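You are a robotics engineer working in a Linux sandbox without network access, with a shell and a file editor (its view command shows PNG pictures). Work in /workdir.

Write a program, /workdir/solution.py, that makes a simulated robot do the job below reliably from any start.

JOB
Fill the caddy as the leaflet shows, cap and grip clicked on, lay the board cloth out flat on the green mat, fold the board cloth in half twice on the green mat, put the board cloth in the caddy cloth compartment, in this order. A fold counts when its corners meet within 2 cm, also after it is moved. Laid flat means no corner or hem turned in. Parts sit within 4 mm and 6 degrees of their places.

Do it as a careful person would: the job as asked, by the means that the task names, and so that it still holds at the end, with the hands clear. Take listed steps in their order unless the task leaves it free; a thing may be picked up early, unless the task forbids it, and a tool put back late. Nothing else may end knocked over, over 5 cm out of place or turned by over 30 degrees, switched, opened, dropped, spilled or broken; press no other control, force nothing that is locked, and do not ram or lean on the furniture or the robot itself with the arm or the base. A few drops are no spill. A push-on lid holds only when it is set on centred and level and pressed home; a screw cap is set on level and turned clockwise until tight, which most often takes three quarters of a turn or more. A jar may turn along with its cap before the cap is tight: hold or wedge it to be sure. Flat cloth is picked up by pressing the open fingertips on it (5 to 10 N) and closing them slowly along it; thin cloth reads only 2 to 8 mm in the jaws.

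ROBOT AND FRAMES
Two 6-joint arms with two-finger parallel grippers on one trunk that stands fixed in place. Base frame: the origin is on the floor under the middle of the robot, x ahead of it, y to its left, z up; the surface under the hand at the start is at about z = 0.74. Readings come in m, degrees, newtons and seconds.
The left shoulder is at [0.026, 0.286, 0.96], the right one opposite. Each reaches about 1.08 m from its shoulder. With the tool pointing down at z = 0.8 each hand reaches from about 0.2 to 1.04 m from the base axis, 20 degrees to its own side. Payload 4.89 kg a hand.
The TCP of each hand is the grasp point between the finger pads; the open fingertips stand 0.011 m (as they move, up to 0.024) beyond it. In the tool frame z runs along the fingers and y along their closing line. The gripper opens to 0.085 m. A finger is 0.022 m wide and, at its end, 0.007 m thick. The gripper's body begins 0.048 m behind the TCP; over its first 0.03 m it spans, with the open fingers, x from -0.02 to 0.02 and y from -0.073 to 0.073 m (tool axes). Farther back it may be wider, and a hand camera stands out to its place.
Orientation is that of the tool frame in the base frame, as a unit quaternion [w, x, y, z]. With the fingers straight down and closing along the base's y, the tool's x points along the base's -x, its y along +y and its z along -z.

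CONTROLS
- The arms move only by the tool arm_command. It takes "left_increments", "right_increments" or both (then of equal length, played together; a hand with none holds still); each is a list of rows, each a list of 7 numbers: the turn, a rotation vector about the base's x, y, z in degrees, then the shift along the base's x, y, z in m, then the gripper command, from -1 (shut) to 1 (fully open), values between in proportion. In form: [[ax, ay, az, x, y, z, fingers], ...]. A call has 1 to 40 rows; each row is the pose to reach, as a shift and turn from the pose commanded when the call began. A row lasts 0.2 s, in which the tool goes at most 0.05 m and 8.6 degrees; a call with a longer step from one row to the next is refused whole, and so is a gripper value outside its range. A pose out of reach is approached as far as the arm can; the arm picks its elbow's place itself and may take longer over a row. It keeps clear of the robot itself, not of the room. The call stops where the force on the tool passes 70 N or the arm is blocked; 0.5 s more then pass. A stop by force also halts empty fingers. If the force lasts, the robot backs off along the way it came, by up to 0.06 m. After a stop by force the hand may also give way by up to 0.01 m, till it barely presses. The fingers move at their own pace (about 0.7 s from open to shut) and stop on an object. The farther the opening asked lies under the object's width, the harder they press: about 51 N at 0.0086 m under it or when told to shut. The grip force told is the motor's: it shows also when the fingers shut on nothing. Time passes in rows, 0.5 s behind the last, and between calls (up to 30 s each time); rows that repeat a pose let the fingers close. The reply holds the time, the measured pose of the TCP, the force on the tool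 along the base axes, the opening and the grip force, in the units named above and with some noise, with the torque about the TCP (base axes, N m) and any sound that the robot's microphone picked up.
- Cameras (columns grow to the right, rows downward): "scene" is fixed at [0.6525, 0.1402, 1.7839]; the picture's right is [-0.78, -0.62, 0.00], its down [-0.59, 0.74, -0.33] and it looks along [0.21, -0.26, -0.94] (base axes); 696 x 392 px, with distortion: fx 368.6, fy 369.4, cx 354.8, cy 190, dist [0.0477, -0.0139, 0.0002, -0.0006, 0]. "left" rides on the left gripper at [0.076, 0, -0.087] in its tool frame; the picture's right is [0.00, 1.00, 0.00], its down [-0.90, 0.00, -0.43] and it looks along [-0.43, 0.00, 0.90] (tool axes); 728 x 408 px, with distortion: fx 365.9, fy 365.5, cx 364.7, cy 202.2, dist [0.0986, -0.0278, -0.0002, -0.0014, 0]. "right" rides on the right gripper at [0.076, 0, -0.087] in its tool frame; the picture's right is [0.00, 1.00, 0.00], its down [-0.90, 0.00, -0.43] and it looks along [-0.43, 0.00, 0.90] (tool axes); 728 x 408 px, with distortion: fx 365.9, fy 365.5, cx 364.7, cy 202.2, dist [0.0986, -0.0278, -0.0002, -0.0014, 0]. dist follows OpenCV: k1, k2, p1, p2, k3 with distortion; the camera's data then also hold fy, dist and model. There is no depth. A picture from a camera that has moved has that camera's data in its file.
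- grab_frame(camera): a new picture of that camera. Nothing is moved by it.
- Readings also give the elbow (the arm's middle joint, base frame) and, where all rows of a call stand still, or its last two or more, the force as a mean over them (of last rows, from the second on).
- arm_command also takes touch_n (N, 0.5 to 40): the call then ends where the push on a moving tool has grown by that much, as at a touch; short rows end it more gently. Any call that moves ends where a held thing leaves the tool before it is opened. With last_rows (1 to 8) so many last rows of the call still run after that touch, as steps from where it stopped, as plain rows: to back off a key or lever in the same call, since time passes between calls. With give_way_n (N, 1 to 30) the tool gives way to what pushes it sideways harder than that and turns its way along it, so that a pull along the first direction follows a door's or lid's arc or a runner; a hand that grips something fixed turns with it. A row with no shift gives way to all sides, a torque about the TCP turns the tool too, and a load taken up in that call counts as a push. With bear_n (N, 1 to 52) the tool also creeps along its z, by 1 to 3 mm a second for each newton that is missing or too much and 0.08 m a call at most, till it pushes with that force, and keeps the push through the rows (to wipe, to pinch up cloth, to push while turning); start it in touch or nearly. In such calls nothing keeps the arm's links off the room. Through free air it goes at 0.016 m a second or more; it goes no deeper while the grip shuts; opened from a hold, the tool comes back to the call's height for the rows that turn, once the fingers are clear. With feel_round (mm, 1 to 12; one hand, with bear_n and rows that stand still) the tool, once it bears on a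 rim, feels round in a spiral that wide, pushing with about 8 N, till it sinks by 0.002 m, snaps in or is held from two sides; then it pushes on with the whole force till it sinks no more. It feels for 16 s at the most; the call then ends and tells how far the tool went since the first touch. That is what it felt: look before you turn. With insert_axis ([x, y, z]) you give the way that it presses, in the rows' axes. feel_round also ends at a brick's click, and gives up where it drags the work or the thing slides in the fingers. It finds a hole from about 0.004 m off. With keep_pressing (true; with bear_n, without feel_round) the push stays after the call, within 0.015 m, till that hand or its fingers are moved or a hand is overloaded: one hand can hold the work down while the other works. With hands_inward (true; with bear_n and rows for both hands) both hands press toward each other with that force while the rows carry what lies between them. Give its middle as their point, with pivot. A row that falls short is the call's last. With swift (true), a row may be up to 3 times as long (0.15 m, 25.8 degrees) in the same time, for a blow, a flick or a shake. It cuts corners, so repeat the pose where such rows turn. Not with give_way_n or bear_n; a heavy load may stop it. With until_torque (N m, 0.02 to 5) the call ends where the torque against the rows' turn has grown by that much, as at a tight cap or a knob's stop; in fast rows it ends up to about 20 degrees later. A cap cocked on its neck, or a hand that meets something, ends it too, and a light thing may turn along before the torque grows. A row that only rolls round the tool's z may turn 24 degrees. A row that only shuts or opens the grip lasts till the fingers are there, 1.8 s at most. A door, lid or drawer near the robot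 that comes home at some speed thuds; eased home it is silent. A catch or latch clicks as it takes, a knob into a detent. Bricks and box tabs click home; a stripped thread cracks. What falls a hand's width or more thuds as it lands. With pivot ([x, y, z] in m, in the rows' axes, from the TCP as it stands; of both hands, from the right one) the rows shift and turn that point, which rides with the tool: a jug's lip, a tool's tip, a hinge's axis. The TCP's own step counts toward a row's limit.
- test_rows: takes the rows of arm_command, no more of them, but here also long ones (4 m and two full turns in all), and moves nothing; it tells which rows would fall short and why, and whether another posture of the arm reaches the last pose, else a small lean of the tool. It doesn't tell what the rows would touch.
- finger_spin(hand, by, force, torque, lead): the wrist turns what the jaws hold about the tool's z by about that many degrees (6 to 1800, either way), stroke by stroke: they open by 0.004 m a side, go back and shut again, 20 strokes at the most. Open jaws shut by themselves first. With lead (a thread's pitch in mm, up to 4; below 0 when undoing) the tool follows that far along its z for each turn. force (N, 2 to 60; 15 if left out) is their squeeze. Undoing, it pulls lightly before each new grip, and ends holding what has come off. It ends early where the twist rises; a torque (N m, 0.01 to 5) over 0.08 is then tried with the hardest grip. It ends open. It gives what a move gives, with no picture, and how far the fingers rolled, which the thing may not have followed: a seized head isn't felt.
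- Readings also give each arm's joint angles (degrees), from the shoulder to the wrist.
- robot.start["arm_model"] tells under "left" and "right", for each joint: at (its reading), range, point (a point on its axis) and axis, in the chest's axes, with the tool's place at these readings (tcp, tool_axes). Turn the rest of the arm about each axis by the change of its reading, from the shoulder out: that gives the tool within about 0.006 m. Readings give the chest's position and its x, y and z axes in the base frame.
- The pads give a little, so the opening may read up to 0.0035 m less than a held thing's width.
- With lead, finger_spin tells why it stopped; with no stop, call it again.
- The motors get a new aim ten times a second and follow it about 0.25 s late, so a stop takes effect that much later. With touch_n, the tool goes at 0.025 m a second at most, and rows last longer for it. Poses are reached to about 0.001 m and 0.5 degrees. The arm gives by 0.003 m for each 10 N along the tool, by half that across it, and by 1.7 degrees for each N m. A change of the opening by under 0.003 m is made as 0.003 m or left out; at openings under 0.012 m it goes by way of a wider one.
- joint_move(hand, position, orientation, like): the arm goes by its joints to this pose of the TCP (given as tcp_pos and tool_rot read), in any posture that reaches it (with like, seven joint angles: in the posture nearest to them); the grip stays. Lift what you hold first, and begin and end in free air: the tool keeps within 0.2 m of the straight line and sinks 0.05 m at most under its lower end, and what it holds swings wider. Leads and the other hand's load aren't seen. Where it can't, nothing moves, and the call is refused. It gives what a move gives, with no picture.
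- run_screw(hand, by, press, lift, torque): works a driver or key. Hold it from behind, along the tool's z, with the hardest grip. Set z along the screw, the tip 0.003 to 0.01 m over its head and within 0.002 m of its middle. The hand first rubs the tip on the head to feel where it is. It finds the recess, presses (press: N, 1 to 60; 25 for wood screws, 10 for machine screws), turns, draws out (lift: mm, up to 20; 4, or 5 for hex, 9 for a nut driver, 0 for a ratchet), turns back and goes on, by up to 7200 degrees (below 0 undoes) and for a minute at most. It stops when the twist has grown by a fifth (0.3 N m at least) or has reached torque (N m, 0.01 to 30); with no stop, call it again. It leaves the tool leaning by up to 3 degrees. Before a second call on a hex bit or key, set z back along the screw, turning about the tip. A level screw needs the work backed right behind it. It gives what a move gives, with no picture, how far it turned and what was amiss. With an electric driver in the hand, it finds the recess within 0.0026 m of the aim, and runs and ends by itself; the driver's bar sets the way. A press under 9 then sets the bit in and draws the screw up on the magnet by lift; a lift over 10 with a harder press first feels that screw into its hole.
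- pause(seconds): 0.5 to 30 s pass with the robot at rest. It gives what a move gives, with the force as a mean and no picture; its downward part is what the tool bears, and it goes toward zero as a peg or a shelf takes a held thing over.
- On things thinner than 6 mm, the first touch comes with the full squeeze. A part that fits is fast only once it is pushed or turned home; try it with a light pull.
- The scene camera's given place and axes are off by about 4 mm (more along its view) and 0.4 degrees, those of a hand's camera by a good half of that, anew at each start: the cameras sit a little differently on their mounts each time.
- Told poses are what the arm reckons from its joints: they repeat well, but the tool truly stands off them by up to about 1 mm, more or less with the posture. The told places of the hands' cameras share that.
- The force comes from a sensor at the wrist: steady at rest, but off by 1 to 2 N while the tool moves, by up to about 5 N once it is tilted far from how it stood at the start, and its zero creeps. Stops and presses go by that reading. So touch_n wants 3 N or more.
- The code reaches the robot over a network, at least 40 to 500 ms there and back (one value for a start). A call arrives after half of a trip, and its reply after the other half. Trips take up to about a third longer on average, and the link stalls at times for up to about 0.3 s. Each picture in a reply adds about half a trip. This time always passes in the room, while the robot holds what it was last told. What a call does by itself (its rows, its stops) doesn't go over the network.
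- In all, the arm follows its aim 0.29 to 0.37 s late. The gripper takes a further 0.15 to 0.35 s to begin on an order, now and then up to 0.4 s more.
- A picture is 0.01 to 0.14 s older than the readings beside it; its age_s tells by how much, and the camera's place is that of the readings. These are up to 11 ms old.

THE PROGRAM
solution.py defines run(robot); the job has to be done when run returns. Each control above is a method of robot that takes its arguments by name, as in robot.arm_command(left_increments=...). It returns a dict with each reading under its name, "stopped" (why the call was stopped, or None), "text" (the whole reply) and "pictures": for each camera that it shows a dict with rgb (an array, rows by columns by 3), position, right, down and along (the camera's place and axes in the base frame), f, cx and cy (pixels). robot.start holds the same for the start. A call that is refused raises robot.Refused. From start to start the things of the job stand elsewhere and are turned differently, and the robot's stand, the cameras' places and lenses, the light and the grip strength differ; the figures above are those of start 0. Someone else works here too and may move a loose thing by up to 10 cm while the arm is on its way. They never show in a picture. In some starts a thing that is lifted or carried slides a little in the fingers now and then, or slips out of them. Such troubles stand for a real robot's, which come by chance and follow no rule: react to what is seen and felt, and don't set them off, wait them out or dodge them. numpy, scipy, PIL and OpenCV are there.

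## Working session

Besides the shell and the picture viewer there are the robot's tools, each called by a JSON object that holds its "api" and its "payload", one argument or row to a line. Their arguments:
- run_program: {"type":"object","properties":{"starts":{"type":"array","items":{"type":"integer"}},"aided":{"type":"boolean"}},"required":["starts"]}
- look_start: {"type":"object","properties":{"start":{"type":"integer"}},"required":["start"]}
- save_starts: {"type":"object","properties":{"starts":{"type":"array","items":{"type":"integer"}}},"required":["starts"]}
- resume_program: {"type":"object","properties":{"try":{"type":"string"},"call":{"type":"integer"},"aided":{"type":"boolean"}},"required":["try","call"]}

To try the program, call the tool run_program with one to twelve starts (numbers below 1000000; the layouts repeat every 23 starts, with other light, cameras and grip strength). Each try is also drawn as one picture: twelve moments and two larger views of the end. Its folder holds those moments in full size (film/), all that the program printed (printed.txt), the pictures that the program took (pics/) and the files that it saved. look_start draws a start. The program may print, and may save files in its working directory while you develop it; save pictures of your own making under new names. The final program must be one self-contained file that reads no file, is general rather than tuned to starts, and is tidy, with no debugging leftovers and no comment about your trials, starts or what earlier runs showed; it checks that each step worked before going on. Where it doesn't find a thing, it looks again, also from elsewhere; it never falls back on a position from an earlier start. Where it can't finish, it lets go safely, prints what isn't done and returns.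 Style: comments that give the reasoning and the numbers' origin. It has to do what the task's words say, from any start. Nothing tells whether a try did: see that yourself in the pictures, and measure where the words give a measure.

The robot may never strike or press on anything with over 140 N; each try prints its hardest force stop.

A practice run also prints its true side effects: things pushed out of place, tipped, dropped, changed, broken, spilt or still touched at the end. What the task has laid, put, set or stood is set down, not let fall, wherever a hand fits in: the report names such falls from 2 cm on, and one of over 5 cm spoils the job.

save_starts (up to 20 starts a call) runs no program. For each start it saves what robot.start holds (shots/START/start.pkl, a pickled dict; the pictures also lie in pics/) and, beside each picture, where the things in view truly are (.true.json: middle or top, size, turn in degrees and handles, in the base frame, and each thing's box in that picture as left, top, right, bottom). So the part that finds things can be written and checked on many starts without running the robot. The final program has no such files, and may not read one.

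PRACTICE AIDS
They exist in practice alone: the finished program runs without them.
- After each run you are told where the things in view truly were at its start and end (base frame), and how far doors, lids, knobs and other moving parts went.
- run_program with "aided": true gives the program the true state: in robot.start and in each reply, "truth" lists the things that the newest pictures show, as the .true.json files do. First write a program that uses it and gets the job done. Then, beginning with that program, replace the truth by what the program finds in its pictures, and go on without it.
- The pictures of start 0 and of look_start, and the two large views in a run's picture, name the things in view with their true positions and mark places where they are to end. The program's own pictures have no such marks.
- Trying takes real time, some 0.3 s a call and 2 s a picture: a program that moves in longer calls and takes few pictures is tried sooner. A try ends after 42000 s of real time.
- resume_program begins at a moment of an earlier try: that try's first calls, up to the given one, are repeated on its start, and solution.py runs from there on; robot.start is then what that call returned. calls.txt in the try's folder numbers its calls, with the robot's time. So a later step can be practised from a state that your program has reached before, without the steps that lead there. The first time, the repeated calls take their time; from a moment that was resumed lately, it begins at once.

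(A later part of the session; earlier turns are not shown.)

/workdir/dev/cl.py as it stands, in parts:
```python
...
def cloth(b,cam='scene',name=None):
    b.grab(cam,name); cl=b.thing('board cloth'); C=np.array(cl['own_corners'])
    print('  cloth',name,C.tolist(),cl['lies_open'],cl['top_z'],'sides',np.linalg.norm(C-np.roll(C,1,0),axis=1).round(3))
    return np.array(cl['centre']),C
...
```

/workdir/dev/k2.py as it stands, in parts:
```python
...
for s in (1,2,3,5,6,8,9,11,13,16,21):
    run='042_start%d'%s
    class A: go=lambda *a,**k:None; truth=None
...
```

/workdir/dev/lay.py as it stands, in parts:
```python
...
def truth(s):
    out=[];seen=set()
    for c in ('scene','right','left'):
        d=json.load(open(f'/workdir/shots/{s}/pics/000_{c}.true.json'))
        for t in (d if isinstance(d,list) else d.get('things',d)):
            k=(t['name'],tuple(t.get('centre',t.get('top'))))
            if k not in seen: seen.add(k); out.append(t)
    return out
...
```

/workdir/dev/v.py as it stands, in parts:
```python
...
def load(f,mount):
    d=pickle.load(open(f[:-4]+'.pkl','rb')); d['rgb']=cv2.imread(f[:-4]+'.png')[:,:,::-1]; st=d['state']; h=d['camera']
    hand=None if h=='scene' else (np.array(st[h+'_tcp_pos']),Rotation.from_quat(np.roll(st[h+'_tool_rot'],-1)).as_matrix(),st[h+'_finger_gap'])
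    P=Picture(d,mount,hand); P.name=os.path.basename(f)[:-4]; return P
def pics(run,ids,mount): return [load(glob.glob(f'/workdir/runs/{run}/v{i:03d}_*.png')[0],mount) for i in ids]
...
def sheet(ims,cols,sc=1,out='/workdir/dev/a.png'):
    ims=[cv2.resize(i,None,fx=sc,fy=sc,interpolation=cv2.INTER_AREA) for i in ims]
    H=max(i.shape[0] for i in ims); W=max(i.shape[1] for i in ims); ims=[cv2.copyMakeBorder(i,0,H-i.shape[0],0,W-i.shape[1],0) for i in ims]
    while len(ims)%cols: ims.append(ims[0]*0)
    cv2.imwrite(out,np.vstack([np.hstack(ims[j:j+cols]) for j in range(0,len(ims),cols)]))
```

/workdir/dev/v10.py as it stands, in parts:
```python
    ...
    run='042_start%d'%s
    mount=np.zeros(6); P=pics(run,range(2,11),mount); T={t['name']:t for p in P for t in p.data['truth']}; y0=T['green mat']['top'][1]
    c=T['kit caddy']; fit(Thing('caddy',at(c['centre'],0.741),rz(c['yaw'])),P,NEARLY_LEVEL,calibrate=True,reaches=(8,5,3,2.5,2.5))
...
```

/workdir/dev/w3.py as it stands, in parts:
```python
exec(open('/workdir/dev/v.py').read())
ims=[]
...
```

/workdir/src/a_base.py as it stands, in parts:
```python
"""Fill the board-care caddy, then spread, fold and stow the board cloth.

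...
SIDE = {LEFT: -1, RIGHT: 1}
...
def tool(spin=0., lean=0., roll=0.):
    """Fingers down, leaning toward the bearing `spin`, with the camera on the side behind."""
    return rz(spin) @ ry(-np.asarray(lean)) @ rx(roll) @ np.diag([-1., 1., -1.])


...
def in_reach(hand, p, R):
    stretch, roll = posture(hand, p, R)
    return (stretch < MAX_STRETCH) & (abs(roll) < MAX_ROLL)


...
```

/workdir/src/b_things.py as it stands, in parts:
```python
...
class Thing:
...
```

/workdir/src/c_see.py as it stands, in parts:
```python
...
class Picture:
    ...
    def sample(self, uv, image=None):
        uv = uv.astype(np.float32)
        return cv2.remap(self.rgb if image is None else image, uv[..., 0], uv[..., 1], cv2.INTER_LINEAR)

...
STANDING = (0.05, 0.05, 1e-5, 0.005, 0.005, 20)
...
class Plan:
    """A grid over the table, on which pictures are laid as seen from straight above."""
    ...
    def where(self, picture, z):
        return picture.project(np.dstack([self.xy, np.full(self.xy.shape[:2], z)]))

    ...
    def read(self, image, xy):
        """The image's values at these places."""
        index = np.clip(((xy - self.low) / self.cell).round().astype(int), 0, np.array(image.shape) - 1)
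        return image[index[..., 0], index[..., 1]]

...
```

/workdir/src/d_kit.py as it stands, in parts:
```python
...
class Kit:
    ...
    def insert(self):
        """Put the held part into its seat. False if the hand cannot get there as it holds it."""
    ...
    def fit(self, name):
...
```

```bash
cd /workdir && for r in 016 022 023 024 025 030 031 032 034 035 039; do echo "== $r"; grep -v '^   !' runs/${r}_start9/printed.txt | cut -c1-230 | tail -7; done; cat dev/e15.py dev/e16.py
```

```text
== 016
  cloth open [[0.687, -0.137, 0.743], [0.689, 0.157, 0.743], [0.98, 0.164, 0.746], [0.976, -0.132, 0.743]] 0.98 0.753 sides [0.289 0.294 0.291 0.296]
  cloth None [[0.687, -0.137, 0.743], [0.689, 0.157, 0.743], [0.979, 0.164, 0.746], [0.976, -0.132, 0.743]] 0.98 0.753 sides [0.289 0.294 0.29  0.296]
   flat area 0.0850 open 0.98 top 0.753 sides [0.289 0.294 0.29  0.296]
pinched [('left', [0.8349, 0.1404, 0.7439], [0.834, 0.1405], 0.0028), ('right', [0.832, -0.1141, 0.7451], [0.8315, -0.1145], 0.0024)]
  cloth hang [[0.865, -0.137, 0.761], [0.861, 0.161, 0.764], [0.865, 0.167, 0.767], [0.868, -0.13, 0.772]] 0.08 0.912 sides [0.013 0.298 0.008 0.297]
   fold1 area 0.0451 open 0.52 top 0.751 sides [0.008 0.298 0.007 0.297]
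[[0.835, -0.137, 0.743], [0.833, 0.161, 0.743], [0.831, 0.167, 0.747], [0.831, -0.13, 0.745]]
== 022
  cloth None [[0.835, -0.137, 0.743], [0.833, 0.161, 0.743], [0.831, 0.167, 0.747], [0.831, -0.13, 0.745]] 0.52 0.751 sides [0.008 0.298 0.007 0.297]
edge pinched [('left', [0.8061, 0.1212, 0.7428], 0.0024)]
    take45 opening 0.002
  cloth take45 [[0.835, -0.137, 0.743], [0.831, 0.154, 0.754], [0.826, 0.119, 0.795], [0.833, -0.123, 0.745]] 0.51 0.808 sides [0.014 0.291 0.054 0.247]
edge pinched [('left', [0.805, -0.1058, 0.7432], 0.008)]
    take30 opening 0.0
  cloth take30 [[0.835, -0.137, 0.743], [0.833, 0.155, 0.747], [0.833, 0.157, 0.748], [0.838, -0.129, 0.75]] 0.5 0.759 sides [0.011 0.292 0.002 0.286]
== 023
  cloth tent [[0.835, -0.137, 0.743], [0.833, 0.161, 0.744], [0.844, 0.141, 0.746], [0.843, -0.095, 0.743]] 0.51 0.773 sides [0.043 0.298 0.023 0.236]
0.002
  cloth regrip [[0.835, -0.137, 0.743], [0.833, 0.161, 0.744], [0.846, 0.12, 0.765], [0.841, -0.079, 0.743]] 0.46 0.775 sides [0.058 0.298 0.048 0.2  ]
  cloth hang [[0.801, -0.13, 0.743], [0.779, 0.16, 0.743], [0.83, 0.031, 0.782], [0.828, -0.008, 0.806]] 0.24 0.927 sides [0.14  0.291 0.144 0.046]
  cloth low [[0.897, -0.029, 0.747], [0.779, 0.16, 0.744], [0.827, 0.043, 0.743], [0.842, 0.071, 0.743]] 0.29 0.793 sides [0.114 0.223 0.126 0.032]
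   fold2 area 0.0264 open 0.31 top 0.78 sides [0.115 0.223 0.126 0.032]
[[0.898, -0.029, 0.747], [0.779, 0.16, 0.743], [0.827, 0.043, 0.743], [0.842, 0.071, 0.743]]
== 024
  cloth None [[0.834, 0.05, 0.743], [0.827, 0.345, 0.742], [0.828, 0.349, 0.745], [0.83, 0.056, 0.745]] 0.5 0.752 sides [0.007 0.295 0.005 0.293]
pinched [('left', [0.8009, 0.2893, 0.7411], [0.8, 0.29], 0.0084)]
  cloth pinched [[0.839, 0.066, 0.743], [0.835, 0.322, 0.742], [0.835, 0.323, 0.755], [0.835, 0.072, 0.745]] 0.48 0.756 sides [0.007 0.256 0.013 0.251]
  cloth up [[0.839, 0.066, 0.743], [0.841, 0.303, 0.752], [0.843, 0.305, 0.773], [0.835, 0.072, 0.745]] 0.46 0.804 sides [0.007 0.237 0.021 0.235]
== 025
   fold1 area 0.0448 open 0.5 top 0.76 sides [0.029 0.297 0.007 0.296]
[[0.61, -0.135, 0.741], [0.616, 0.162, 0.754], [0.619, 0.167, 0.75], [0.638, -0.128, 0.746]]
pinched [('left', [0.6411, 0.016, 0.7425], [0.64, 0.0165], 0.0024)]
  cloth hang [[0.599, 0.015, 0.798], [0.628, 0.023, 0.793], [0.619, 0.167, 0.741], [0.615, -0.116, 0.754]] 0.22 0.941 sides [0.139 0.03  0.153 0.283]
  cloth low [[0.708, -0.017, 0.744], [0.743, -0.034, 0.746], [0.734, 0.124, 0.744], [0.627, -0.136, 0.751]] 0.29 0.785 sides [0.144 0.039 0.158 0.281]
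   fold2 area 0.0247 open 0.29 top 0.781 sides [0.144 0.039 0.159 0.282]
[[0.708, -0.017, 0.744], [0.743, -0.034, 0.745], [0.734, 0.125, 0.743], [0.627, -0.136, 0.751]]
== 030
  cloth pinched [[0.846, -0.119, 0.743], [0.844, 0.143, 0.744], [0.842, 0.15, 0.748], [0.841, -0.111, 0.745]] 0.49 0.769 sides [0.01  0.262 0.008 0.261]
  cloth hang [[0.878, -0.01, 0.772], [0.86, 0.011, 0.766], [0.883, 0.031, 0.78], [0.866, -0.007, 0.78]] 0.17 0.914 sides [0.015 0.028 0.034 0.042]
  cloth hang2 [[0.923, 0.096, 0.769], [0.908, 0.101, 0.771], [0.897, 0.134, 0.787], [0.915, 0.087, 0.776]] 0.13 0.918 sides [0.014 0.016 0.038 0.052]
  cloth None [[0.836, 0.127, 0.755], [0.831, 0.118, 0.754], [0.822, 0.134, 0.752], [0.831, 0.117, 0.762]] 0.23 0.775 sides [0.013 0.01  0.018 0.022]
spread 0.022
   fold2 area 0.0211 open 0.24 top 0.775 sides [0.012 0.01  0.019 0.022]
[[0.838, 0.126, 0.755], [0.832, 0.118, 0.754], [0.822, 0.134, 0.753], [0.833, 0.117, 0.762]] spread 0.022
== 031
  cloth spine [[0.851, 0.077, 0.745], [0.842, 0.078, 0.745], [0.841, 0.078, 0.743], [0.838, 0.066, 0.749]] 0.25 0.768 sides [0.017 0.009 0.002 0.014]
  cloth hang [[0.804, 0.067, 0.777], [0.776, 0.056, 0.779], [0.77, 0.065, 0.783], [0.811, 0.026, 0.786]] 0.09 0.933 sides [0.043 0.03  0.012 0.057]
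0.057
  cloth None [[0.917, -0.26, 0.758], [0.906, -0.272, 0.745], [0.888, -0.238, 0.745], [0.912, -0.292, 0.761]] 0.22 0.776 sides [0.033 0.021 0.038 0.061]
0.061
   stowed area 0.0205 open 0.23 top 0.783 sides [0.033 0.022 0.033 0.06 ]
[[0.92, -0.258, 0.746], [0.9, -0.268, 0.745], [0.891, -0.236, 0.745], [0.915, -0.29, 0.753]] spread 0.06
== 032
  cloth hang [[0.784, 0.064, 0.767], [0.768, 0.072, 0.778], [0.767, 0.075, 0.78], [0.782, 0.069, 0.789]] 0.07 0.929 sides [0.023 0.021 0.004 0.018]
0.024
  cloth over [[0.796, -0.244, 0.77], [0.78, -0.235, 0.781], [0.779, -0.231, 0.783], [0.793, -0.238, 0.793]] 0.07 0.933 sides [0.024 0.021 0.005 0.019]
  cloth None [[0.792, -0.238, 0.745], [0.773, -0.233, 0.745], [0.766, -0.231, 0.745], [0.775, -0.232, 0.746]] 0.26 0.77 sides [0.018 0.02  0.007 0.009]
0.027
   stowed area 0.0244 open 0.28 top 0.764 sides [0.018 0.019 0.008 0.01 ]
[[0.793, -0.237, 0.745], [0.774, -0.233, 0.745], [0.766, -0.231, 0.745], [0.776, -0.232, 0.746]] spread 0.028
== 034
  cloth over [[0.826, 0.091, 0.744], [0.825, 0.087, 0.743], [0.814, 0.092, 0.743], [0.809, 0.088, 0.749]] 0.27 0.763 sides [0.018 0.004 0.012 0.009]
0.0 0.0 [0.09 2.57 2.41] [-1.86 -2.25  0.99]
  cloth faces [[0.826, 0.091, 0.744], [0.825, 0.087, 0.743], [0.814, 0.092, 0.743], [0.809, 0.088, 0.749]] 0.27 0.763 sides [0.018 0.004 0.012 0.009]
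  cloth None [[0.826, 0.091, 0.744], [0.825, 0.087, 0.743], [0.814, 0.092, 0.743], [0.809, 0.088, 0.749]] 0.27 0.763 sides [0.018 0.004 0.012 0.009]
[0.1 2.3 1.6] [-1.3 -2.1  1.1]
   stowed area 0.0053 open 0.27 top 0.763 sides [0.018 0.004 0.012 0.009]
[[0.826, 0.091, 0.744], [0.825, 0.087, 0.743], [0.814, 0.092, 0.743], [0.809, 0.088, 0.749]] spread 0.018
== 035
  cloth over [[0.81, 0.072, 0.744], [0.809, 0.068, 0.743], [0.8, 0.076, 0.743], [0.795, 0.073, 0.749]] 0.27 0.756 sides [0.016 0.004 0.012 0.008]
0.0 0.0 [-0.06  2.66  2.21] [-1.85 -2.11  1.11]
  cloth faces [[0.81, 0.072, 0.744], [0.809, 0.068, 0.743], [0.8, 0.076, 0.743], [0.795, 0.073, 0.749]] 0.27 0.756 sides [0.016 0.004 0.012 0.008]
  cloth None [[0.81, 0.072, 0.744], [0.809, 0.068, 0.743], [0.8, 0.076, 0.743], [0.795, 0.073, 0.749]] 0.27 0.756 sides [0.016 0.004 0.012 0.008]
[-0.3  2.5  1.5] [-1.4 -1.7  1.1]
   stowed area 0.0065 open 0.27 top 0.756 sides [0.016 0.004 0.012 0.008]
[[0.81, 0.072, 0.744], [0.809, 0.068, 0.743], [0.8, 0.076, 0.743], [0.795, 0.073, 0.749]] spread 0.016
== 039
  cloth held [[0.827, 0.09, 0.744], [0.825, 0.087, 0.743], [0.814, 0.092, 0.743], [0.809, 0.089, 0.749]] 0.21 0.776 sides [0.019 0.004 0.012 0.008]
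  cloth hang [[0.756, 0.096, 0.771], [0.734, 0.098, 0.772], [0.727, 0.087, 0.763], [0.755, 0.089, 0.796]] 0.08 0.921 sides [0.026 0.022 0.016 0.043]
  cloth down [[0.776, -0.211, 0.745], [0.769, -0.221, 0.745], [0.754, -0.223, 0.745], [0.76, -0.234, 0.752]] 0.23 0.781 sides [0.029 0.012 0.015 0.014]
[ 1.1 -1.   3.5] [1.3 1.  5.4]
  cloth open [[0.769, -0.208, 0.745], [0.762, -0.218, 0.745], [0.747, -0.221, 0.745], [0.755, -0.232, 0.752]] 0.24 0.781 sides [0.029 0.012 0.015 0.015]
   stowed area 0.0228 open 0.25 top 0.78 sides [0.029 0.012 0.016 0.016]
[[0.769, -0.208, 0.745], [0.763, -0.218, 0.745], [0.747, -0.221, 0.745], [0.755, -0.232, 0.753]] spread 0.029
def edge(R,gap,xy,z):
    s=np.sign(-R[2,0]) if abs(R[2,0])>0.02 else 0
    return (at(xy,z)-tip(gap)*R[:,2]-s*0.011*R[:,0],R)
def spread(C): return round(max(np.linalg.norm(a-b) for a in C for b in C),3)
def fold2(b):
    L,Rr='left','right'; G=0.045
    RL=tool(180,-10); RR=tool(0,22)
    b.go(left=([0.8,0.1,0.9],tool(-120,0))); b.go(left=([0.83,0.02,0.85],RL))
    c,C=cloth(b); y=C[:,1].mean(); xh=C[:2,0].mean(); b.gap[L]=b.gap[Rr]=G; xc=xh-0.143
    b.go(left=[edge(RL,G,[xh-0.010,y],0.79),edge(RL,G,[xh-0.010,y],0.752)],right=[([0.6,-0.2,0.9],RR),edge(RR,G,[xh-0.20,y],0.78)])
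    b.go(left=edge(RL,G,[xh-0.010,y],0.735),touch_n=3)
    b.go(left=(b.pos(L)+[-0.011,0,-0.0005],None),step=0.003)
    b.go(left=[(b.pos(L)+[0,0,0.012],None),edge(RL,G,[xh-0.006,y],0.755)],hold=1)
    b.go(left=edge(RL,G,[xh-0.006,y],0.735),touch_n=4)
    b.go(right=edge(RR,G,[xc,y],0.76)); b.go(right=edge(RR,G,[xc,y],0.735),touch_n=4)
    b.grip(left=0,right=0,n=5,hold=2,bear_n=8,insert_axis=[0,0,-1]); print(b.opening(L),b.opening(Rr))
    cloth(b,Rr,'pinched')
    T0={h:tipof(b,h) for h in BASE}; R0={h:b.rot(h) for h in BASE}; m=(T0[L]+T0[Rr])/2
    def pose(h,x,y,z,spin,tilt=0):
        M=turn([0,-tilt,0])@rz(spin); return tips(np.array([x,y,z])+M@(T0[h]-m),M@R0[h])
    b.go(**{h:pose(h,m[0],m[1],0.90,0) for h in BASE},step=0.02,hold=2); cloth(b,L,'hang')
    b.go(**{h:[pose(h,m[0]+(0.88-m[0])*t,m[1],0.90,90*t,15*t) for t in np.linspace(0,1,7)[1:]] for h in BASE},hold=2); cloth(b,'scene')
    b.go(**{h:[pose(h,x,m[1],z,90,t) for x,z,t in [(0.90,0.87,20),(0.885,0.86,20),(0.84,0.853,20),(0.79,0.82,30),(0.745,0.775,40),(0.715,0.757,45)]] for h in BASE},step=0.015,hold=1)
    c,C=cloth(b); print('spread',spread(C))
    b.grip(left=0.025,right=0.025,n=2)
    b.go(**{h:[(b.pos(h)-0.04*(turn([0,-45,0])@-UP),None),(b.pos(h)+[-0.03,0,0.12],None)] for h in BASE})
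def carry(b,T):
    h='right'; P=T.P; y=(P[:,1].max()+P[:,1].min())/2; x=P[abs(P[:,1]-y)<0.015,0].min(); print('spine',x,y)
    b.go(left=PARK['left'])
    R=tool(90)
    edge_pinch(b,{h:np.array([x,y])},[1,0],{h:R},take=0.026,gap=0.036,tilt=8); cloth(b,h,'spine')
    R=b.rot(h); t=tipof(b,h)
    pose=lambda x,y,z,tilt=0: tips([x,y,z],turn([0,-tilt,0])@R)
    b.go(right=[pose(t[0]+0.02,y,0.80),pose(t[0]+0.06,y,0.87),pose(t[0]+0.08,y,0.93)],step=0.02,hold=2); c,C=cloth(b,h,'hang'); print(spread(C))
    cx,cy=b.thing('caddy cloth compartment')['top'][:2]
    b.go(right=[pose(cx+0.085,cy,0.93,10)],step=0.03,hold=2,ease=True)
    b.go(right=[pose(cx+x,cy,z,t) for x,z,t in [(0.075,0.868,10),(0.04,0.855,10),(0.0,0.82,15),(-0.04,0.775,15),(-0.055,0.757,10)]],step=0.015,hold=1)
    c,C=cloth(b); print(spread(C))
    b.grip(right=0.03,n=2)
    b.go(right=(b.pos(h)+[0,0,0.12],None))
    T=look_cloth(b,h,[cx,cy],'stowed',0.3); print(T.C.tolist(),'spread',spread(T.C))
def run(robot):
    b=Bot(robot); fold2(b)
    b.go(right=PARK['right'])
    T=look_cloth(b,'left',[0.78,0.01],'fold2',0.3); print(T.C.tolist(),'spread',spread(T.C))
    carry(b,T)
def spread(C): return round(max(np.linalg.norm(a-b) for a in C for b in C),3)
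def run(robot):
    b=Bot(robot); L,Rr='left','right'
    T=look_cloth(b,'left',[0.78,0.01],'fold2',0.3)
    b.gap[Rr]=0.03; b.go(right=[([0.728,-0.304,0.9],tool(90)),([0.728,-0.304,0.777],tool(90))]); b.grip(right=0,hold=1)
    b.go(right=([0.603,-0.29,0.777],tool(89)),step=0.02); b.grip(right=0.03); b.go(right=([0.65,-0.2,0.9],tool(90)))
    P=T.P; y1,y0=P[:,1].max(),P[:,1].min(); ys={L:y1-0.020,Rr:y0+0.016}
    pts={h:np.array([P[abs(P[:,1]-y)<0.008,0].min(),y]) for h,y in ys.items()}; print(pts)
    b.go(left=([0.7,0.12,0.9],tool(-90,12)))
    edge_pinch(b,pts,[1,0],{h:tool(SIDE[h]*90,12) for h in BASE},take=0.028,gap=0.036,tilt=8); cloth(b,L,'spine')
    T0={h:tipof(b,h) for h in BASE}; R0={h:b.rot(h) for h in BASE}; m=(T0[L]+T0[Rr])/2; y=m[1]
    def pose(h,x,y,z,tilt=0):
        M=turn([0,-tilt,0]); return tips(np.array([x,y,z])+M@(T0[h]-m),M@R0[h])
    b.go(**{h:[pose(h,m[0]+0.01,y,0.80),pose(h,m[0]+0.04,y,0.87),pose(h,m[0]+0.05,y,0.92,10)] for h in BASE},step=0.02,hold=2); c,C=cloth(b,L,'hang'); print(spread(C))
    cx,cy=b.thing('caddy cloth compartment')['top'][:2]
    b.go(**{h:[pose(h,cx+0.075,cy,0.92,15)] for h in BASE},step=0.03,hold=2,ease=True); cloth(b,Rr,'over')
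    b.go(**{h:[pose(h,cx+x,cy,z,t) for x,z,t in [(0.07,0.865,15),(0.035,0.855,15),(-0.005,0.82,15),(-0.045,0.775,15),(-0.06,0.757,10)]] for h in BASE},step=0.015,hold=1)
    c,C=cloth(b); print(spread(C))
    b.grip(right=0.025,left=0.025,n=2)
    b.go(**{h:(b.pos(h)+[0,0,0.12],None) for h in BASE}); b.go(left=PARK[L])
    T=look_cloth(b,Rr,[cx,cy],'stowed',0.3); print(T.C.tolist(),'spread',spread(T.C))
```

```bash
cd /workdir && cat > dev/w4.py <<'E'
exec(open('/workdir/dev/v.py').read())
ims=[]
for s in (1,2,3,5,6,8,9,11,13,16,21):
    run='042_start%d'%s; mount=np.zeros(6)
    M=pics(run,[11,12,13],mount); T={t['name']:t for p in M for t in p.data['truth']}; top=np.array(T['green mat']['top'])
    m=fit(Thing('mat',top+[0.006,-0.005,0]),M,STANDING,reaches=(12,8,5,3,2.5),calibrate=True)
    print(s,((m.p-top)*1000).round(1),round(m.yaw,2),round(m.match,2),round(m.views,2),(mount[:3]*1000).round(1),mount[3:].round(2))
    P=pics(run,[14],mount)[0]; t=[t for t in P.data['truth'] if t['name']=='board cloth'][0]; c=np.array(t['centre'])
    pl=Plan(c[:2]-0.16,c[:2]+0.16,0.001); im=np.clip(P.sample(pl.where(P,0.745))[:,:,::-1]*200,0,255).astype(np.uint8)[::-1,::-1].copy()
    for k,q in enumerate(t['own_corners']):
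        r,cc=(c[:2]+0.16-q[:2])*1000; cv2.circle(im,(int(cc),int(r)),3,(255,0,0),-1); cv2.putText(im,str(k),(int(cc)+4,int(r)),0,0.5,(255,0,0),1)
    cv2.putText(im,str(s),(3,14),0,0.5,(0,0,255),1); ims.append(im[:320,:320])
sheet(ims,4,1.15)
E
python3 dev/w4.py
```

```text
1 [0.6 0.2 0. ] -0.49 0.69 2.14 [ 2.1 -0.3  2.9] [-0.05 -0.17  0.04]
2 [-0.2  0.2 -0. ] 0.29 0.77 2.15 [ 0.8 -1.6  2.5] [-0.36 -0.15 -0.18]
3 [ 2.4 -1.2  0. ] 0.36 0.71 2.25 [ 1.2 -2.9  3.5] [-0.1   0.04 -0.06]
5 [-0.8 -1.4 -0. ] -0.15 0.55 2.08 [-1.7  1.6  4.8] [-0.15 -0.    0.11]
6 [-0.3 -1.6  0. ] -0.06 0.65 2.21 [ 3.3 -1.4  6.8] [ 0.09 -0.   -0.02]
8 [ 0.1 -0.6  0. ] 0.1 0.49 2.16 [1.2 0.3 2.4] [-0.06 -0.02 -0.06]
9 [-2.   1.1  0. ] 0.15 0.97 2.13 [3.5 1.6 4.1] [-0.13 -0.18 -0.36]
11 [ 0.3 -0.5  0. ] -0.06 0.61 2.16 [ 1.1 -1.5  6.6] [-0.17 -0.12  0.05]
13 [ 0.2  0.4 -0. ] 0.06 0.59 2.19 [ 4.4 -0.6  2.7] [-0.18 -0.16 -0.05]
16 [-0.6 -0.6 -0. ] -0.13 0.75 2.14 [0.4 0.1 5.8] [-0.05  0.21  0.08]
21 [ 0.3 -0.6  0. ] -0.01 0.64 2.1 [ 0.1 -2.1  6.1] [-0.03  0.1  -0.16]
```

View /workdir/dev/a.png

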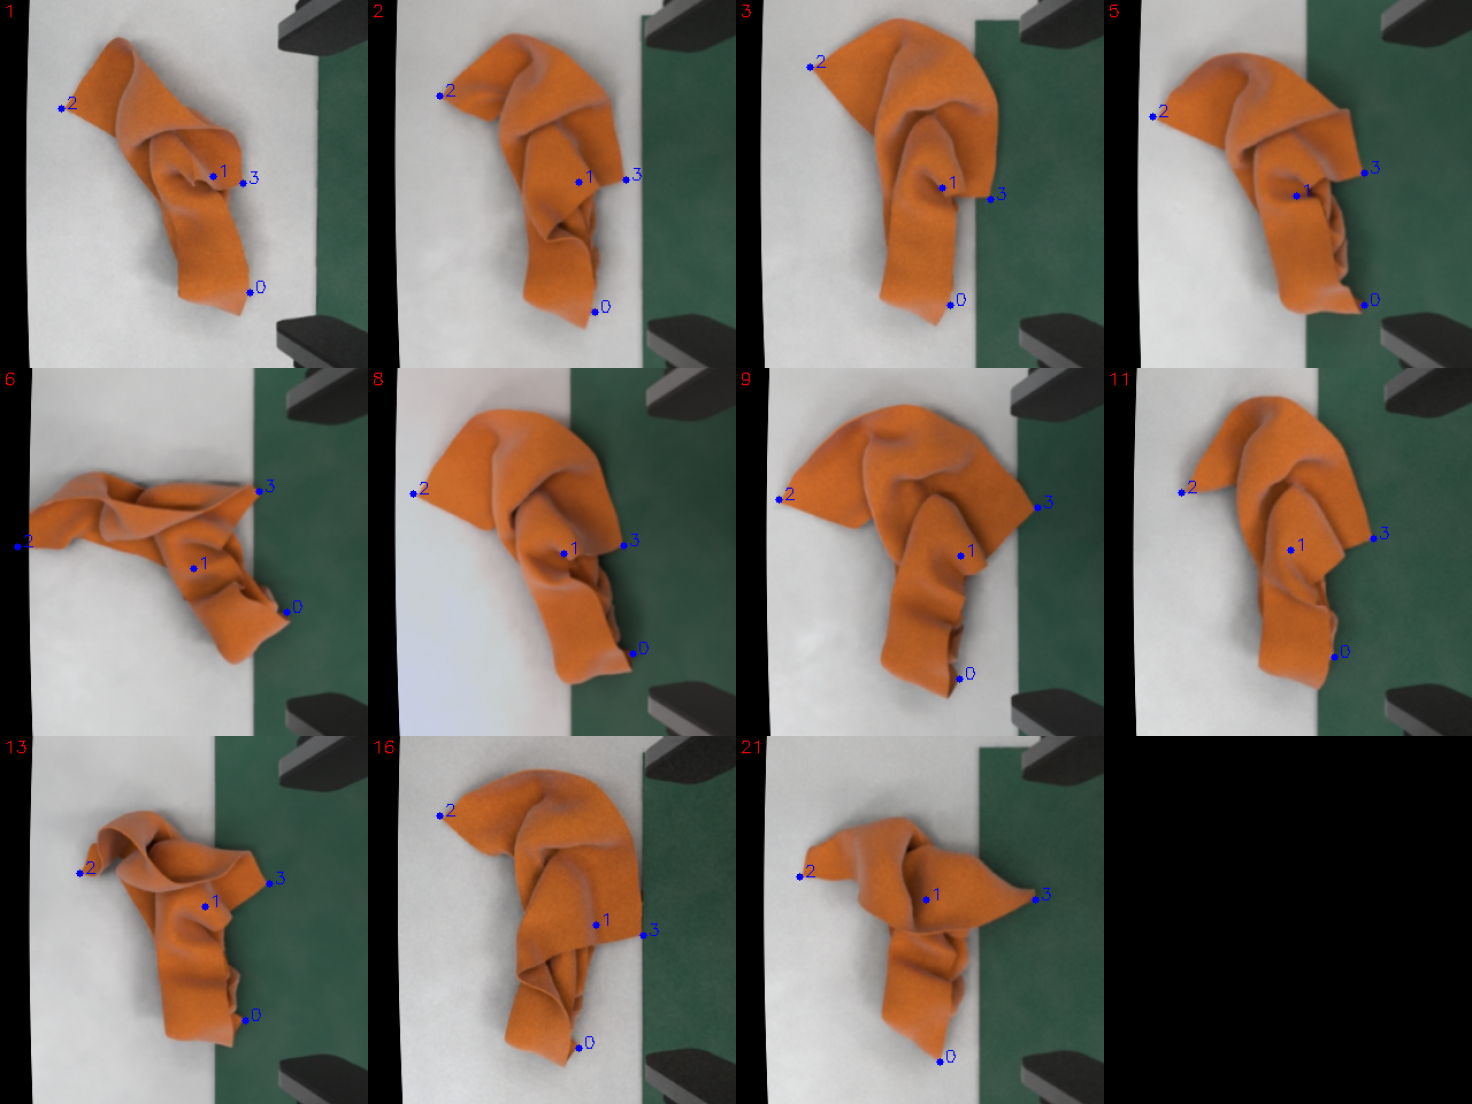

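```bash
cd /workdir && sed -n '48,66p' runs/016_start9/calls.txt | tr '\n' ';'; python3 - <<'E'
import json
t=json.load(open('/workdir/shots/3/pics/000_scene.true.json'))
t=t if isinstance(t,list) else t.get('things',t)
for x in t:
    if 'mat' in x['name'] or 'cloth' in x['name']: print(x)
exec(open('/workdir/src/a_base.py').read())
for y0 in (0.008,0.058,0.108,0.208):
    out=[]
    for h in HANDS:
      for spin in (90,60,45):
        for lean in range(0,60):
            R=tool(SIDE[h]*spin,lean); p=np.array([0.935,y0-SIDE[h]*0.13,0.742])-0.022*R[:,2]
            if in_reach(h,p,R): break
        out.append((h[0],spin,lean))
    print(y0,out)
E
python3 -c "
import sys; sys.path.insert(0,'/workdir/dev')
from lay import truth
print([round([t for t in (truth(s).values() if isinstance(truth(s),dict) else truth(s)) if t['name']=='green mat'][0]['top'][1],3) for s in range(23)])" 2>&1 | tail -1
```

```text
48 128.7 s grab_frame;49 133.6 s arm_command;50 140.3 s arm_command;51 142.1 s arm_command;52 144.8 s arm_command;53 145.3 s grab_frame;54 147.2 s arm_command;55 147.6 s grab_frame;56 151.9 s arm_command;57 159.6 s arm_command;58 161.1 s arm_command;59 161.6 s grab_frame;60 168.9 s arm_command;61 170.3 s arm_command;62 172.4 s arm_command;63 174.2 s arm_command;64 176.2 s arm_command;65 184.2 s arm_command;66 187.6 s arm_command;{'name': 'board cloth', 'centre': [0.877, 0.426, 0.759], 'corners': [[0.978, 0.521, 0.741], [0.754, 0.413, 0.754], [0.771, 0.399, 0.741], [1.007, 0.432, 0.77]], 'top_z': 0.79, 'own_corners': [[0.771, 0.399, 0.741], [0.873, 0.407, 0.741], [0.978, 0.521, 0.741], [0.863, 0.364, 0.743]], 'lies_open': 0.26, 'box': [223, 64, 287, 126]}
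{'name': 'green mat', 'top': [0.835, 0.208, 0.742], 'size': [0.334, 0.366], 'yaw': -90.0}
{'name': 'caddy cloth compartment', 'top': [0.748, 0.046, 0.746], 'size': [0.2, 0.198], 'yaw': -161.0}
0.008 [('l', 90, 4), ('l', 60, 2), ('l', 45, 2), ('r', 90, 7), ('r', 60, 3), ('r', 45, 3)]
0.058 [('l', 90, 0), ('l', 60, 0), ('l', 45, 0), ('r', 90, 18), ('r', 60, 8), ('r', 45, 7)]
0.108 [('l', 90, 0), ('l', 60, 0), ('l', 45, 0), ('r', 90, 30), ('r', 60, 13), ('r', 45, 12)]
0.208 [('l', 90, 0), ('l', 60, 0), ('l', 45, 0), ('r', 90, 59), ('r', 60, 26), ('r', 45, 23)]
[0.058, 0.108, 0.108, 0.208, 0.108, 0.008, 0.108, 0.108, 0.058, 0.008, 0.108, 0.108, 0.058, 0.108, 0.108, 0.108, 0.108, 0.058, 0.108, 0.108, 0.108, 0.058, 0.108]
```

```bash
cd /workdir && ls && ls src dev && wc -l src/* && cat src/a_base.py
```

```text
__pycache__
dev
pics
runs
shots
solution.py
src
start0
dev:
a.png
b.png
build.sh
c1.py
chk.py
cl.py
core.py
e1.py
e10.py
e11.py
e12.py
e13.py
e14.py
e15.py
e16.py
e17.py
e18.py
e19.py
e2.py
e20.py
e21.py
e22.py
e23.py
e3.py
e4.py
e5.py
e6.py
e7.py
e8.py
e9.py
g1.py
g2.py
k1.py
k2.py
lay.py
lib0.py
m1.py
m2.py
rect.py
sheet.py
sheet0.png
sheet1.png
sheet2.png
sheet3.png
showc.py
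sub.py
tile.py
v.py
v1.py
v10.py
v11.py
v12.py
v2.py
v3.py
v4.py
v5.py
v6.py
v7.py
v8.py
v9.py
w1.py
w2.py
w3.py
w4.py

src:
a_base.py
b_things.py
c_eyes.py
c_see.py
d_kit.py
t_kit.py
t_survey.py
t_truth.py
z_dbg.py
  274 src/a_base.py
  150 src/b_things.py
  245 src/c_eyes.py
  235 src/c_see.py
  483 src/d_kit.py
    8 src/t_kit.py
   24 src/t_survey.py
   46 src/t_truth.py
   12 src/z_dbg.py
 1477 total
"""Fill the board-care caddy, then spread, fold and stow the board cloth.

Lengths are in metres, angles in degrees, forces in newtons, all in the base frame.
A pose is a pair (position, rotation matrix).
"""
import cv2
import numpy as np
from scipy.optimize import linear_sum_assignment
from scipy.spatial.transform import Rotation
np.set_printoptions(precision=4, suppress=True, linewidth=170)  #DBG

LEFT, RIGHT = HANDS = ('left', 'right')
SIDE = {LEFT: -1, RIGHT: 1}
TABLE = 0.74
UP = np.array([0., 0., 1.])


class Trouble(Exception):
    """A step that did not work, even after it was tried again."""


# ---------------------------------------------------------------- geometry

def unit(v):
    v = np.asarray(v, float)
    return v / np.maximum(np.linalg.norm(v, axis=-1, keepdims=True), 1e-12)


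def norm(v):
    return np.linalg.norm(v, axis=-1)


def turn(vector):
    return Rotation.from_rotvec(vector, degrees=True).as_matrix()


def turn_of(R):
    return Rotation.from_matrix(R).as_rotvec(degrees=True)


def rx(angle):
    return turn(np.multiply.outer(angle, [1., 0., 0.]))


def ry(angle):
    return turn(np.multiply.outer(angle, [0., 1., 0.]))


def rz(angle):
    return turn(np.multiply.outer(angle, UP))


def at(xy, z):
    return np.array([xy[0], xy[1], z], float)


def bearing(v):
    return np.degrees(np.arctan2(v[1], v[0]))


def heading(angle):
    return np.array([np.cos(np.radians(angle)), np.sin(np.radians(angle))])


def wrap(angle, period=360):
    return (angle + period / 2) % period - period / 2


def grid(*axes):
    """Every combination of the given values, one to a row."""
    return np.stack(np.meshgrid(*axes, indexing='ij'), -1).reshape(-1, len(axes)).astype(float)


def tool(spin=0., lean=0., roll=0.):
    """Fingers down, leaning toward the bearing `spin`, with the camera on the side behind."""
    return rz(spin) @ ry(-np.asarray(lean)) @ rx(roll) @ np.diag([-1., 1., -1.])


# ---------------------------------------------------------------- the arms' shape

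# From robot.start["arm_model"]: the first joints stand here, upper arm and forearm span 0.817,
# the wrist is set off by 0.134 and 0.1, and the TCP lies 0.242 beyond it.
BASE = {LEFT: np.array([0.06, 0.42, 0.96]), RIGHT: np.array([0.06, -0.42, 0.96])}
MAX_STRETCH, MAX_ROLL = 0.806, 172
CAMERA, SIGHT = np.array([0.076, 0., -0.087]), unit([-0.43, 0., 0.90])
OPEN = 0.085


def wrist(hand, p, z):
    """The wrist's centre, the normal of the arm's plane and the middle wrist joint's axis."""
    centre = p - 0.242 * z
    d = centre - BASE[hand]
    offset = np.arcsin(np.minimum(0.134 / np.hypot(d[..., 0], d[..., 1]), 1))
    swing = np.arctan2(d[..., 1], d[..., 0]) - SIDE[hand] * offset
    normal = np.stack([-np.sin(swing), np.cos(swing), 0 * swing], -1)
    return centre, normal, unit(np.cross(z, normal))


def posture(hand, p, R):
    """How far the arm is stretched, and how far its last joint is rolled."""
    z, x = R[..., 2], R[..., 0]
    centre, normal, axis = wrist(hand, p, z)
    stretch = norm(centre - 0.1 * axis - SIDE[hand] * 0.134 * normal - BASE[hand])
    return stretch, np.degrees(np.arctan2((np.cross(axis, x) * z).sum(-1), -(axis * x).sum(-1)))


def in_reach(hand, p, R):
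    stretch, roll = posture(hand, p, R)
    return (stretch < MAX_STRETCH) & (abs(roll) < MAX_ROLL)


def rolled(hand, p, z, roll):
    """The orientation that has its fingers along z and the last joint at that roll."""
    x = turn(-z * roll) @ -wrist(hand, p, z)[2]
    return np.stack([x, np.cross(z, x), z], -1)


def tip(gap):
    """How far the fingertips stand beyond the TCP: they swing on 57 mm links, 11 to 24.5 mm."""
    return -0.0323 + np.sqrt(0.057 ** 2 - (gap / 2 - 0.005) ** 2)


def clearance(hand, p, R, gap, balls):
    """For each pose, the least room between the hand or forearm and the balls (x, y, z, radius)."""
    if not len(balls):
        return np.ones(len(p))
    X = balls[:, :3].astype(np.float32)
    q = ((X - p[:, None]) @ R).astype(np.float32)
    q[..., 1] = abs(q[..., 1])

    def box(low, high):
        return norm(np.maximum(np.maximum(np.float32(low) - q, q - np.float32(high)), 0))

    def link(a, b):
        d, e = X - a[:, None], (b - a)[:, None]
        share = np.clip((d * e).sum(-1) / (e * e).sum(-1), 0, 1)
        return norm(d - share[..., None] * e) - 0.045

    centre, normal, axis = wrist(hand, p, R[..., 2])
    bend = centre - 0.1 * axis
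    forearm = bend - SIDE[hand] * 0.134 * normal
    barrel = np.hypot(np.maximum(norm(q[..., :2]) - 0.039, 0),
                      np.maximum(abs(q[..., 2] + 0.18) - 0.105, 0))
    room = np.min([box([-0.011, gap / 2, -0.03], [0.011, gap / 2 + 0.012, tip(gap)]),  # fingers
                   box([-0.02, 0, -0.08], [0.02, gap / 2 + 0.03, -0.03]),              # knuckles
                   box([0.03, 0, -0.125], [0.10, 0.022, -0.07]),                       # camera
                   box([-0.056, 0, -0.128], [0, 0.018, -0.084]),                       # plug box
                   barrel, link(centre + 0.02 * axis, bend), link(bend, forearm),
                   link(forearm, forearm + 0.2 * unit(BASE[hand] - forearm))], 0)
    return (room - balls[:, 3]).min(1)


def lowest(p, R, gap):
    """The height of the hand's lowest point."""
    corners = np.vstack([grid([-0.011, 0.011], [-gap / 2 - 0.007, gap / 2 + 0.007], [tip(gap)]),
                         grid([-0.02, 0.02], [-gap / 2 - 0.03, gap / 2 + 0.03], [-0.03]),
                         grid([-0.056, 0.10], [-0.022, 0.022], [-0.075]),
                         grid([-0.04, 0.04], [-0.04, 0.04], [-0.08, -0.28])])
    return p[..., 2] + (R[..., 2, :] @ corners.T).min(-1)


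# ---------------------------------------------------------------- moving

class Arms:
    """Moves to poses in the base frame, on top of the robot's rows of increments."""

    def __init__(self, robot):
        self.robot, self.last = robot, robot.start
        self.gap = {hand: OPEN for hand in HANDS}   # the openings asked for
        self.heard = ''

    def pos(self, hand):
        return np.array(self.last[hand + '_tcp_pos'])

    def rot(self, hand):
        return Rotation.from_quat(np.roll(self.last[hand + '_tool_rot'], -1)).as_matrix()

    def pose(self, hand):
        return self.pos(hand), self.rot(hand)

    def opening(self, hand):
        return self.last[hand + '_finger_gap']

    def force(self, hand):
        return np.array(self.last.get(hand + '_mean force', self.last[hand + '_force']))

    def torque(self, hand):
        return np.array(self.last[hand + '_wrist_torque'])

    def send(self, paths, gaps=None, **options):
        """Play one pose to a row for each hand. True if every row was reached."""
        gaps, done = gaps or {}, 0
        count = len(next(iter(paths.values())))
        finished = True
        while done < count and finished:
            rows = {}
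            for hand, path in paths.items():
                p0, R0 = self.pose(hand)
                rows[hand] = []
                for k in range(done, min(done + 40, count)):
                    swing = turn_of(path[k][1] @ R0.T)
                    if norm(swing) > 165:   # a rotation vector would jump at half a turn
                        break
                    gap = gaps[hand][k] if hand in gaps else self.gap[hand]
                    rows[hand].append([*map(float, swing), *map(float, path[k][0] - p0),
                                       float(np.clip(2 * gap / OPEN - 1, -1, 1))])
            size = min(map(len, rows.values()))
            self.last = self.robot.arm_command(
                **{hand + '_increments': rows[hand][:size] for hand in rows}, **options)
            done += size
            self.heard += ''.join(line for line in self.last['text'].splitlines() if 'heard' in line)
            finished = not self.last['stopped'] and 'out of reach' not in self.last['text']
            self.tell(options)  #DBG
        self.gap.update({hand: gaps[hand][-1] for hand in gaps})
        return finished

    def tell(self, options):  #DBG
        for l in self.last['text'].split('\n'):  #DBG
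            if 'force on the tool changed' in l or ('touch_n' in options and 'touch' in l and 'sound' not in l): continue  #DBG
            if any(w in l for w in ('reach', 'sound', 'heard', 'stopped', 'click', 'went', 'left the')): dbg('   !', self.last['time'], l[:230])  #DBG

    def go(self, ways, step=0.045, hold=0, ease=False, **options):
        """Move each hand through its poses in straight lines, `step` to a row.

        The last joint's roll is blended, so that it never winds past its end. `hold` rows of
        standing still follow. An orientation of None keeps the one before.
        """
        ways = {hand: [way] if isinstance(way, tuple) else way for hand, way in ways.items()}
        paths = {hand: [] for hand in ways}
        now = {hand: self.pose(hand) for hand in ways}
        for leg in zip(*ways.values()):
            goal = {hand: (np.array(p, float), now[hand][1] if R is None else R)
                    for hand, (p, R) in zip(ways, leg)}
            rolls = {hand: (posture(hand, *now[hand])[1], posture(hand, *goal[hand])[1])
                     for hand in ways}
            count = 1
            for hand in ways:
                length = norm(goal[hand][0] - now[hand][0])
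                swing = np.degrees(np.arccos(min(1, now[hand][1][:, 2] @ goal[hand][1][:, 2])))
                # A row may turn by 8.6 degrees; the arm's own swing adds to the roll.
                count = max(count, length / step,
                            (abs(rolls[hand][1] - rolls[hand][0]) + swing) / 7.5 + 15 * length)
            count = int(np.ceil(count * (1.5 if ease else 1)))
            for hand in ways:
                (p0, R0), (p1, R1), (roll0, roll1) = now[hand], goal[hand], rolls[hand]
                for t in np.arange(1, count + 1) / count:
                    t = t * t * (3 - 2 * t) if ease else t
                    p, z = p0 + t * (p1 - p0), unit(R0[:, 2] + t * (R1[:, 2] - R0[:, 2]))
                    paths[hand].append((p, rolled(hand, p, z, roll0 + t * (roll1 - roll0))))
            now = goal
        return self.send({hand: path + path[-1:] * hold for hand, path in paths.items()}, **options)

    def move(self, hand, *poses, **options):
        return self.go({hand: list(poses)}, **options)

    def travel(self, hand, *poses):
        """Move through free air, and come to rest."""
        if not self.move(hand, *poses, hold=1) and self.last['stopped']:
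            raise Trouble(f'the {hand} hand was stopped on its way')

    def shift(self, hand, by, **options):
        return self.move(hand, (self.pos(hand) + by, None), **options)

    def grip(self, gaps, rows=1, hold=0, **options):
        """Bring the jaws to these openings, evenly over so many rows."""
        steps = {hand: [*np.linspace(self.gap[hand], gap, rows + 1)[1:], *[gap] * hold]
                 for hand, gap in gaps.items()}
        return self.send({hand: [self.pose(hand)] * (rows + hold) for hand in gaps}, steps, **options)

    def picture(self, camera):
        reply = self.robot.grab_frame(camera=camera)
        self.truth = reply.get('truth')  #DBG
        keep(self, reply['pictures'][camera], camera)  #DBG
        return reply['pictures'][camera]
```

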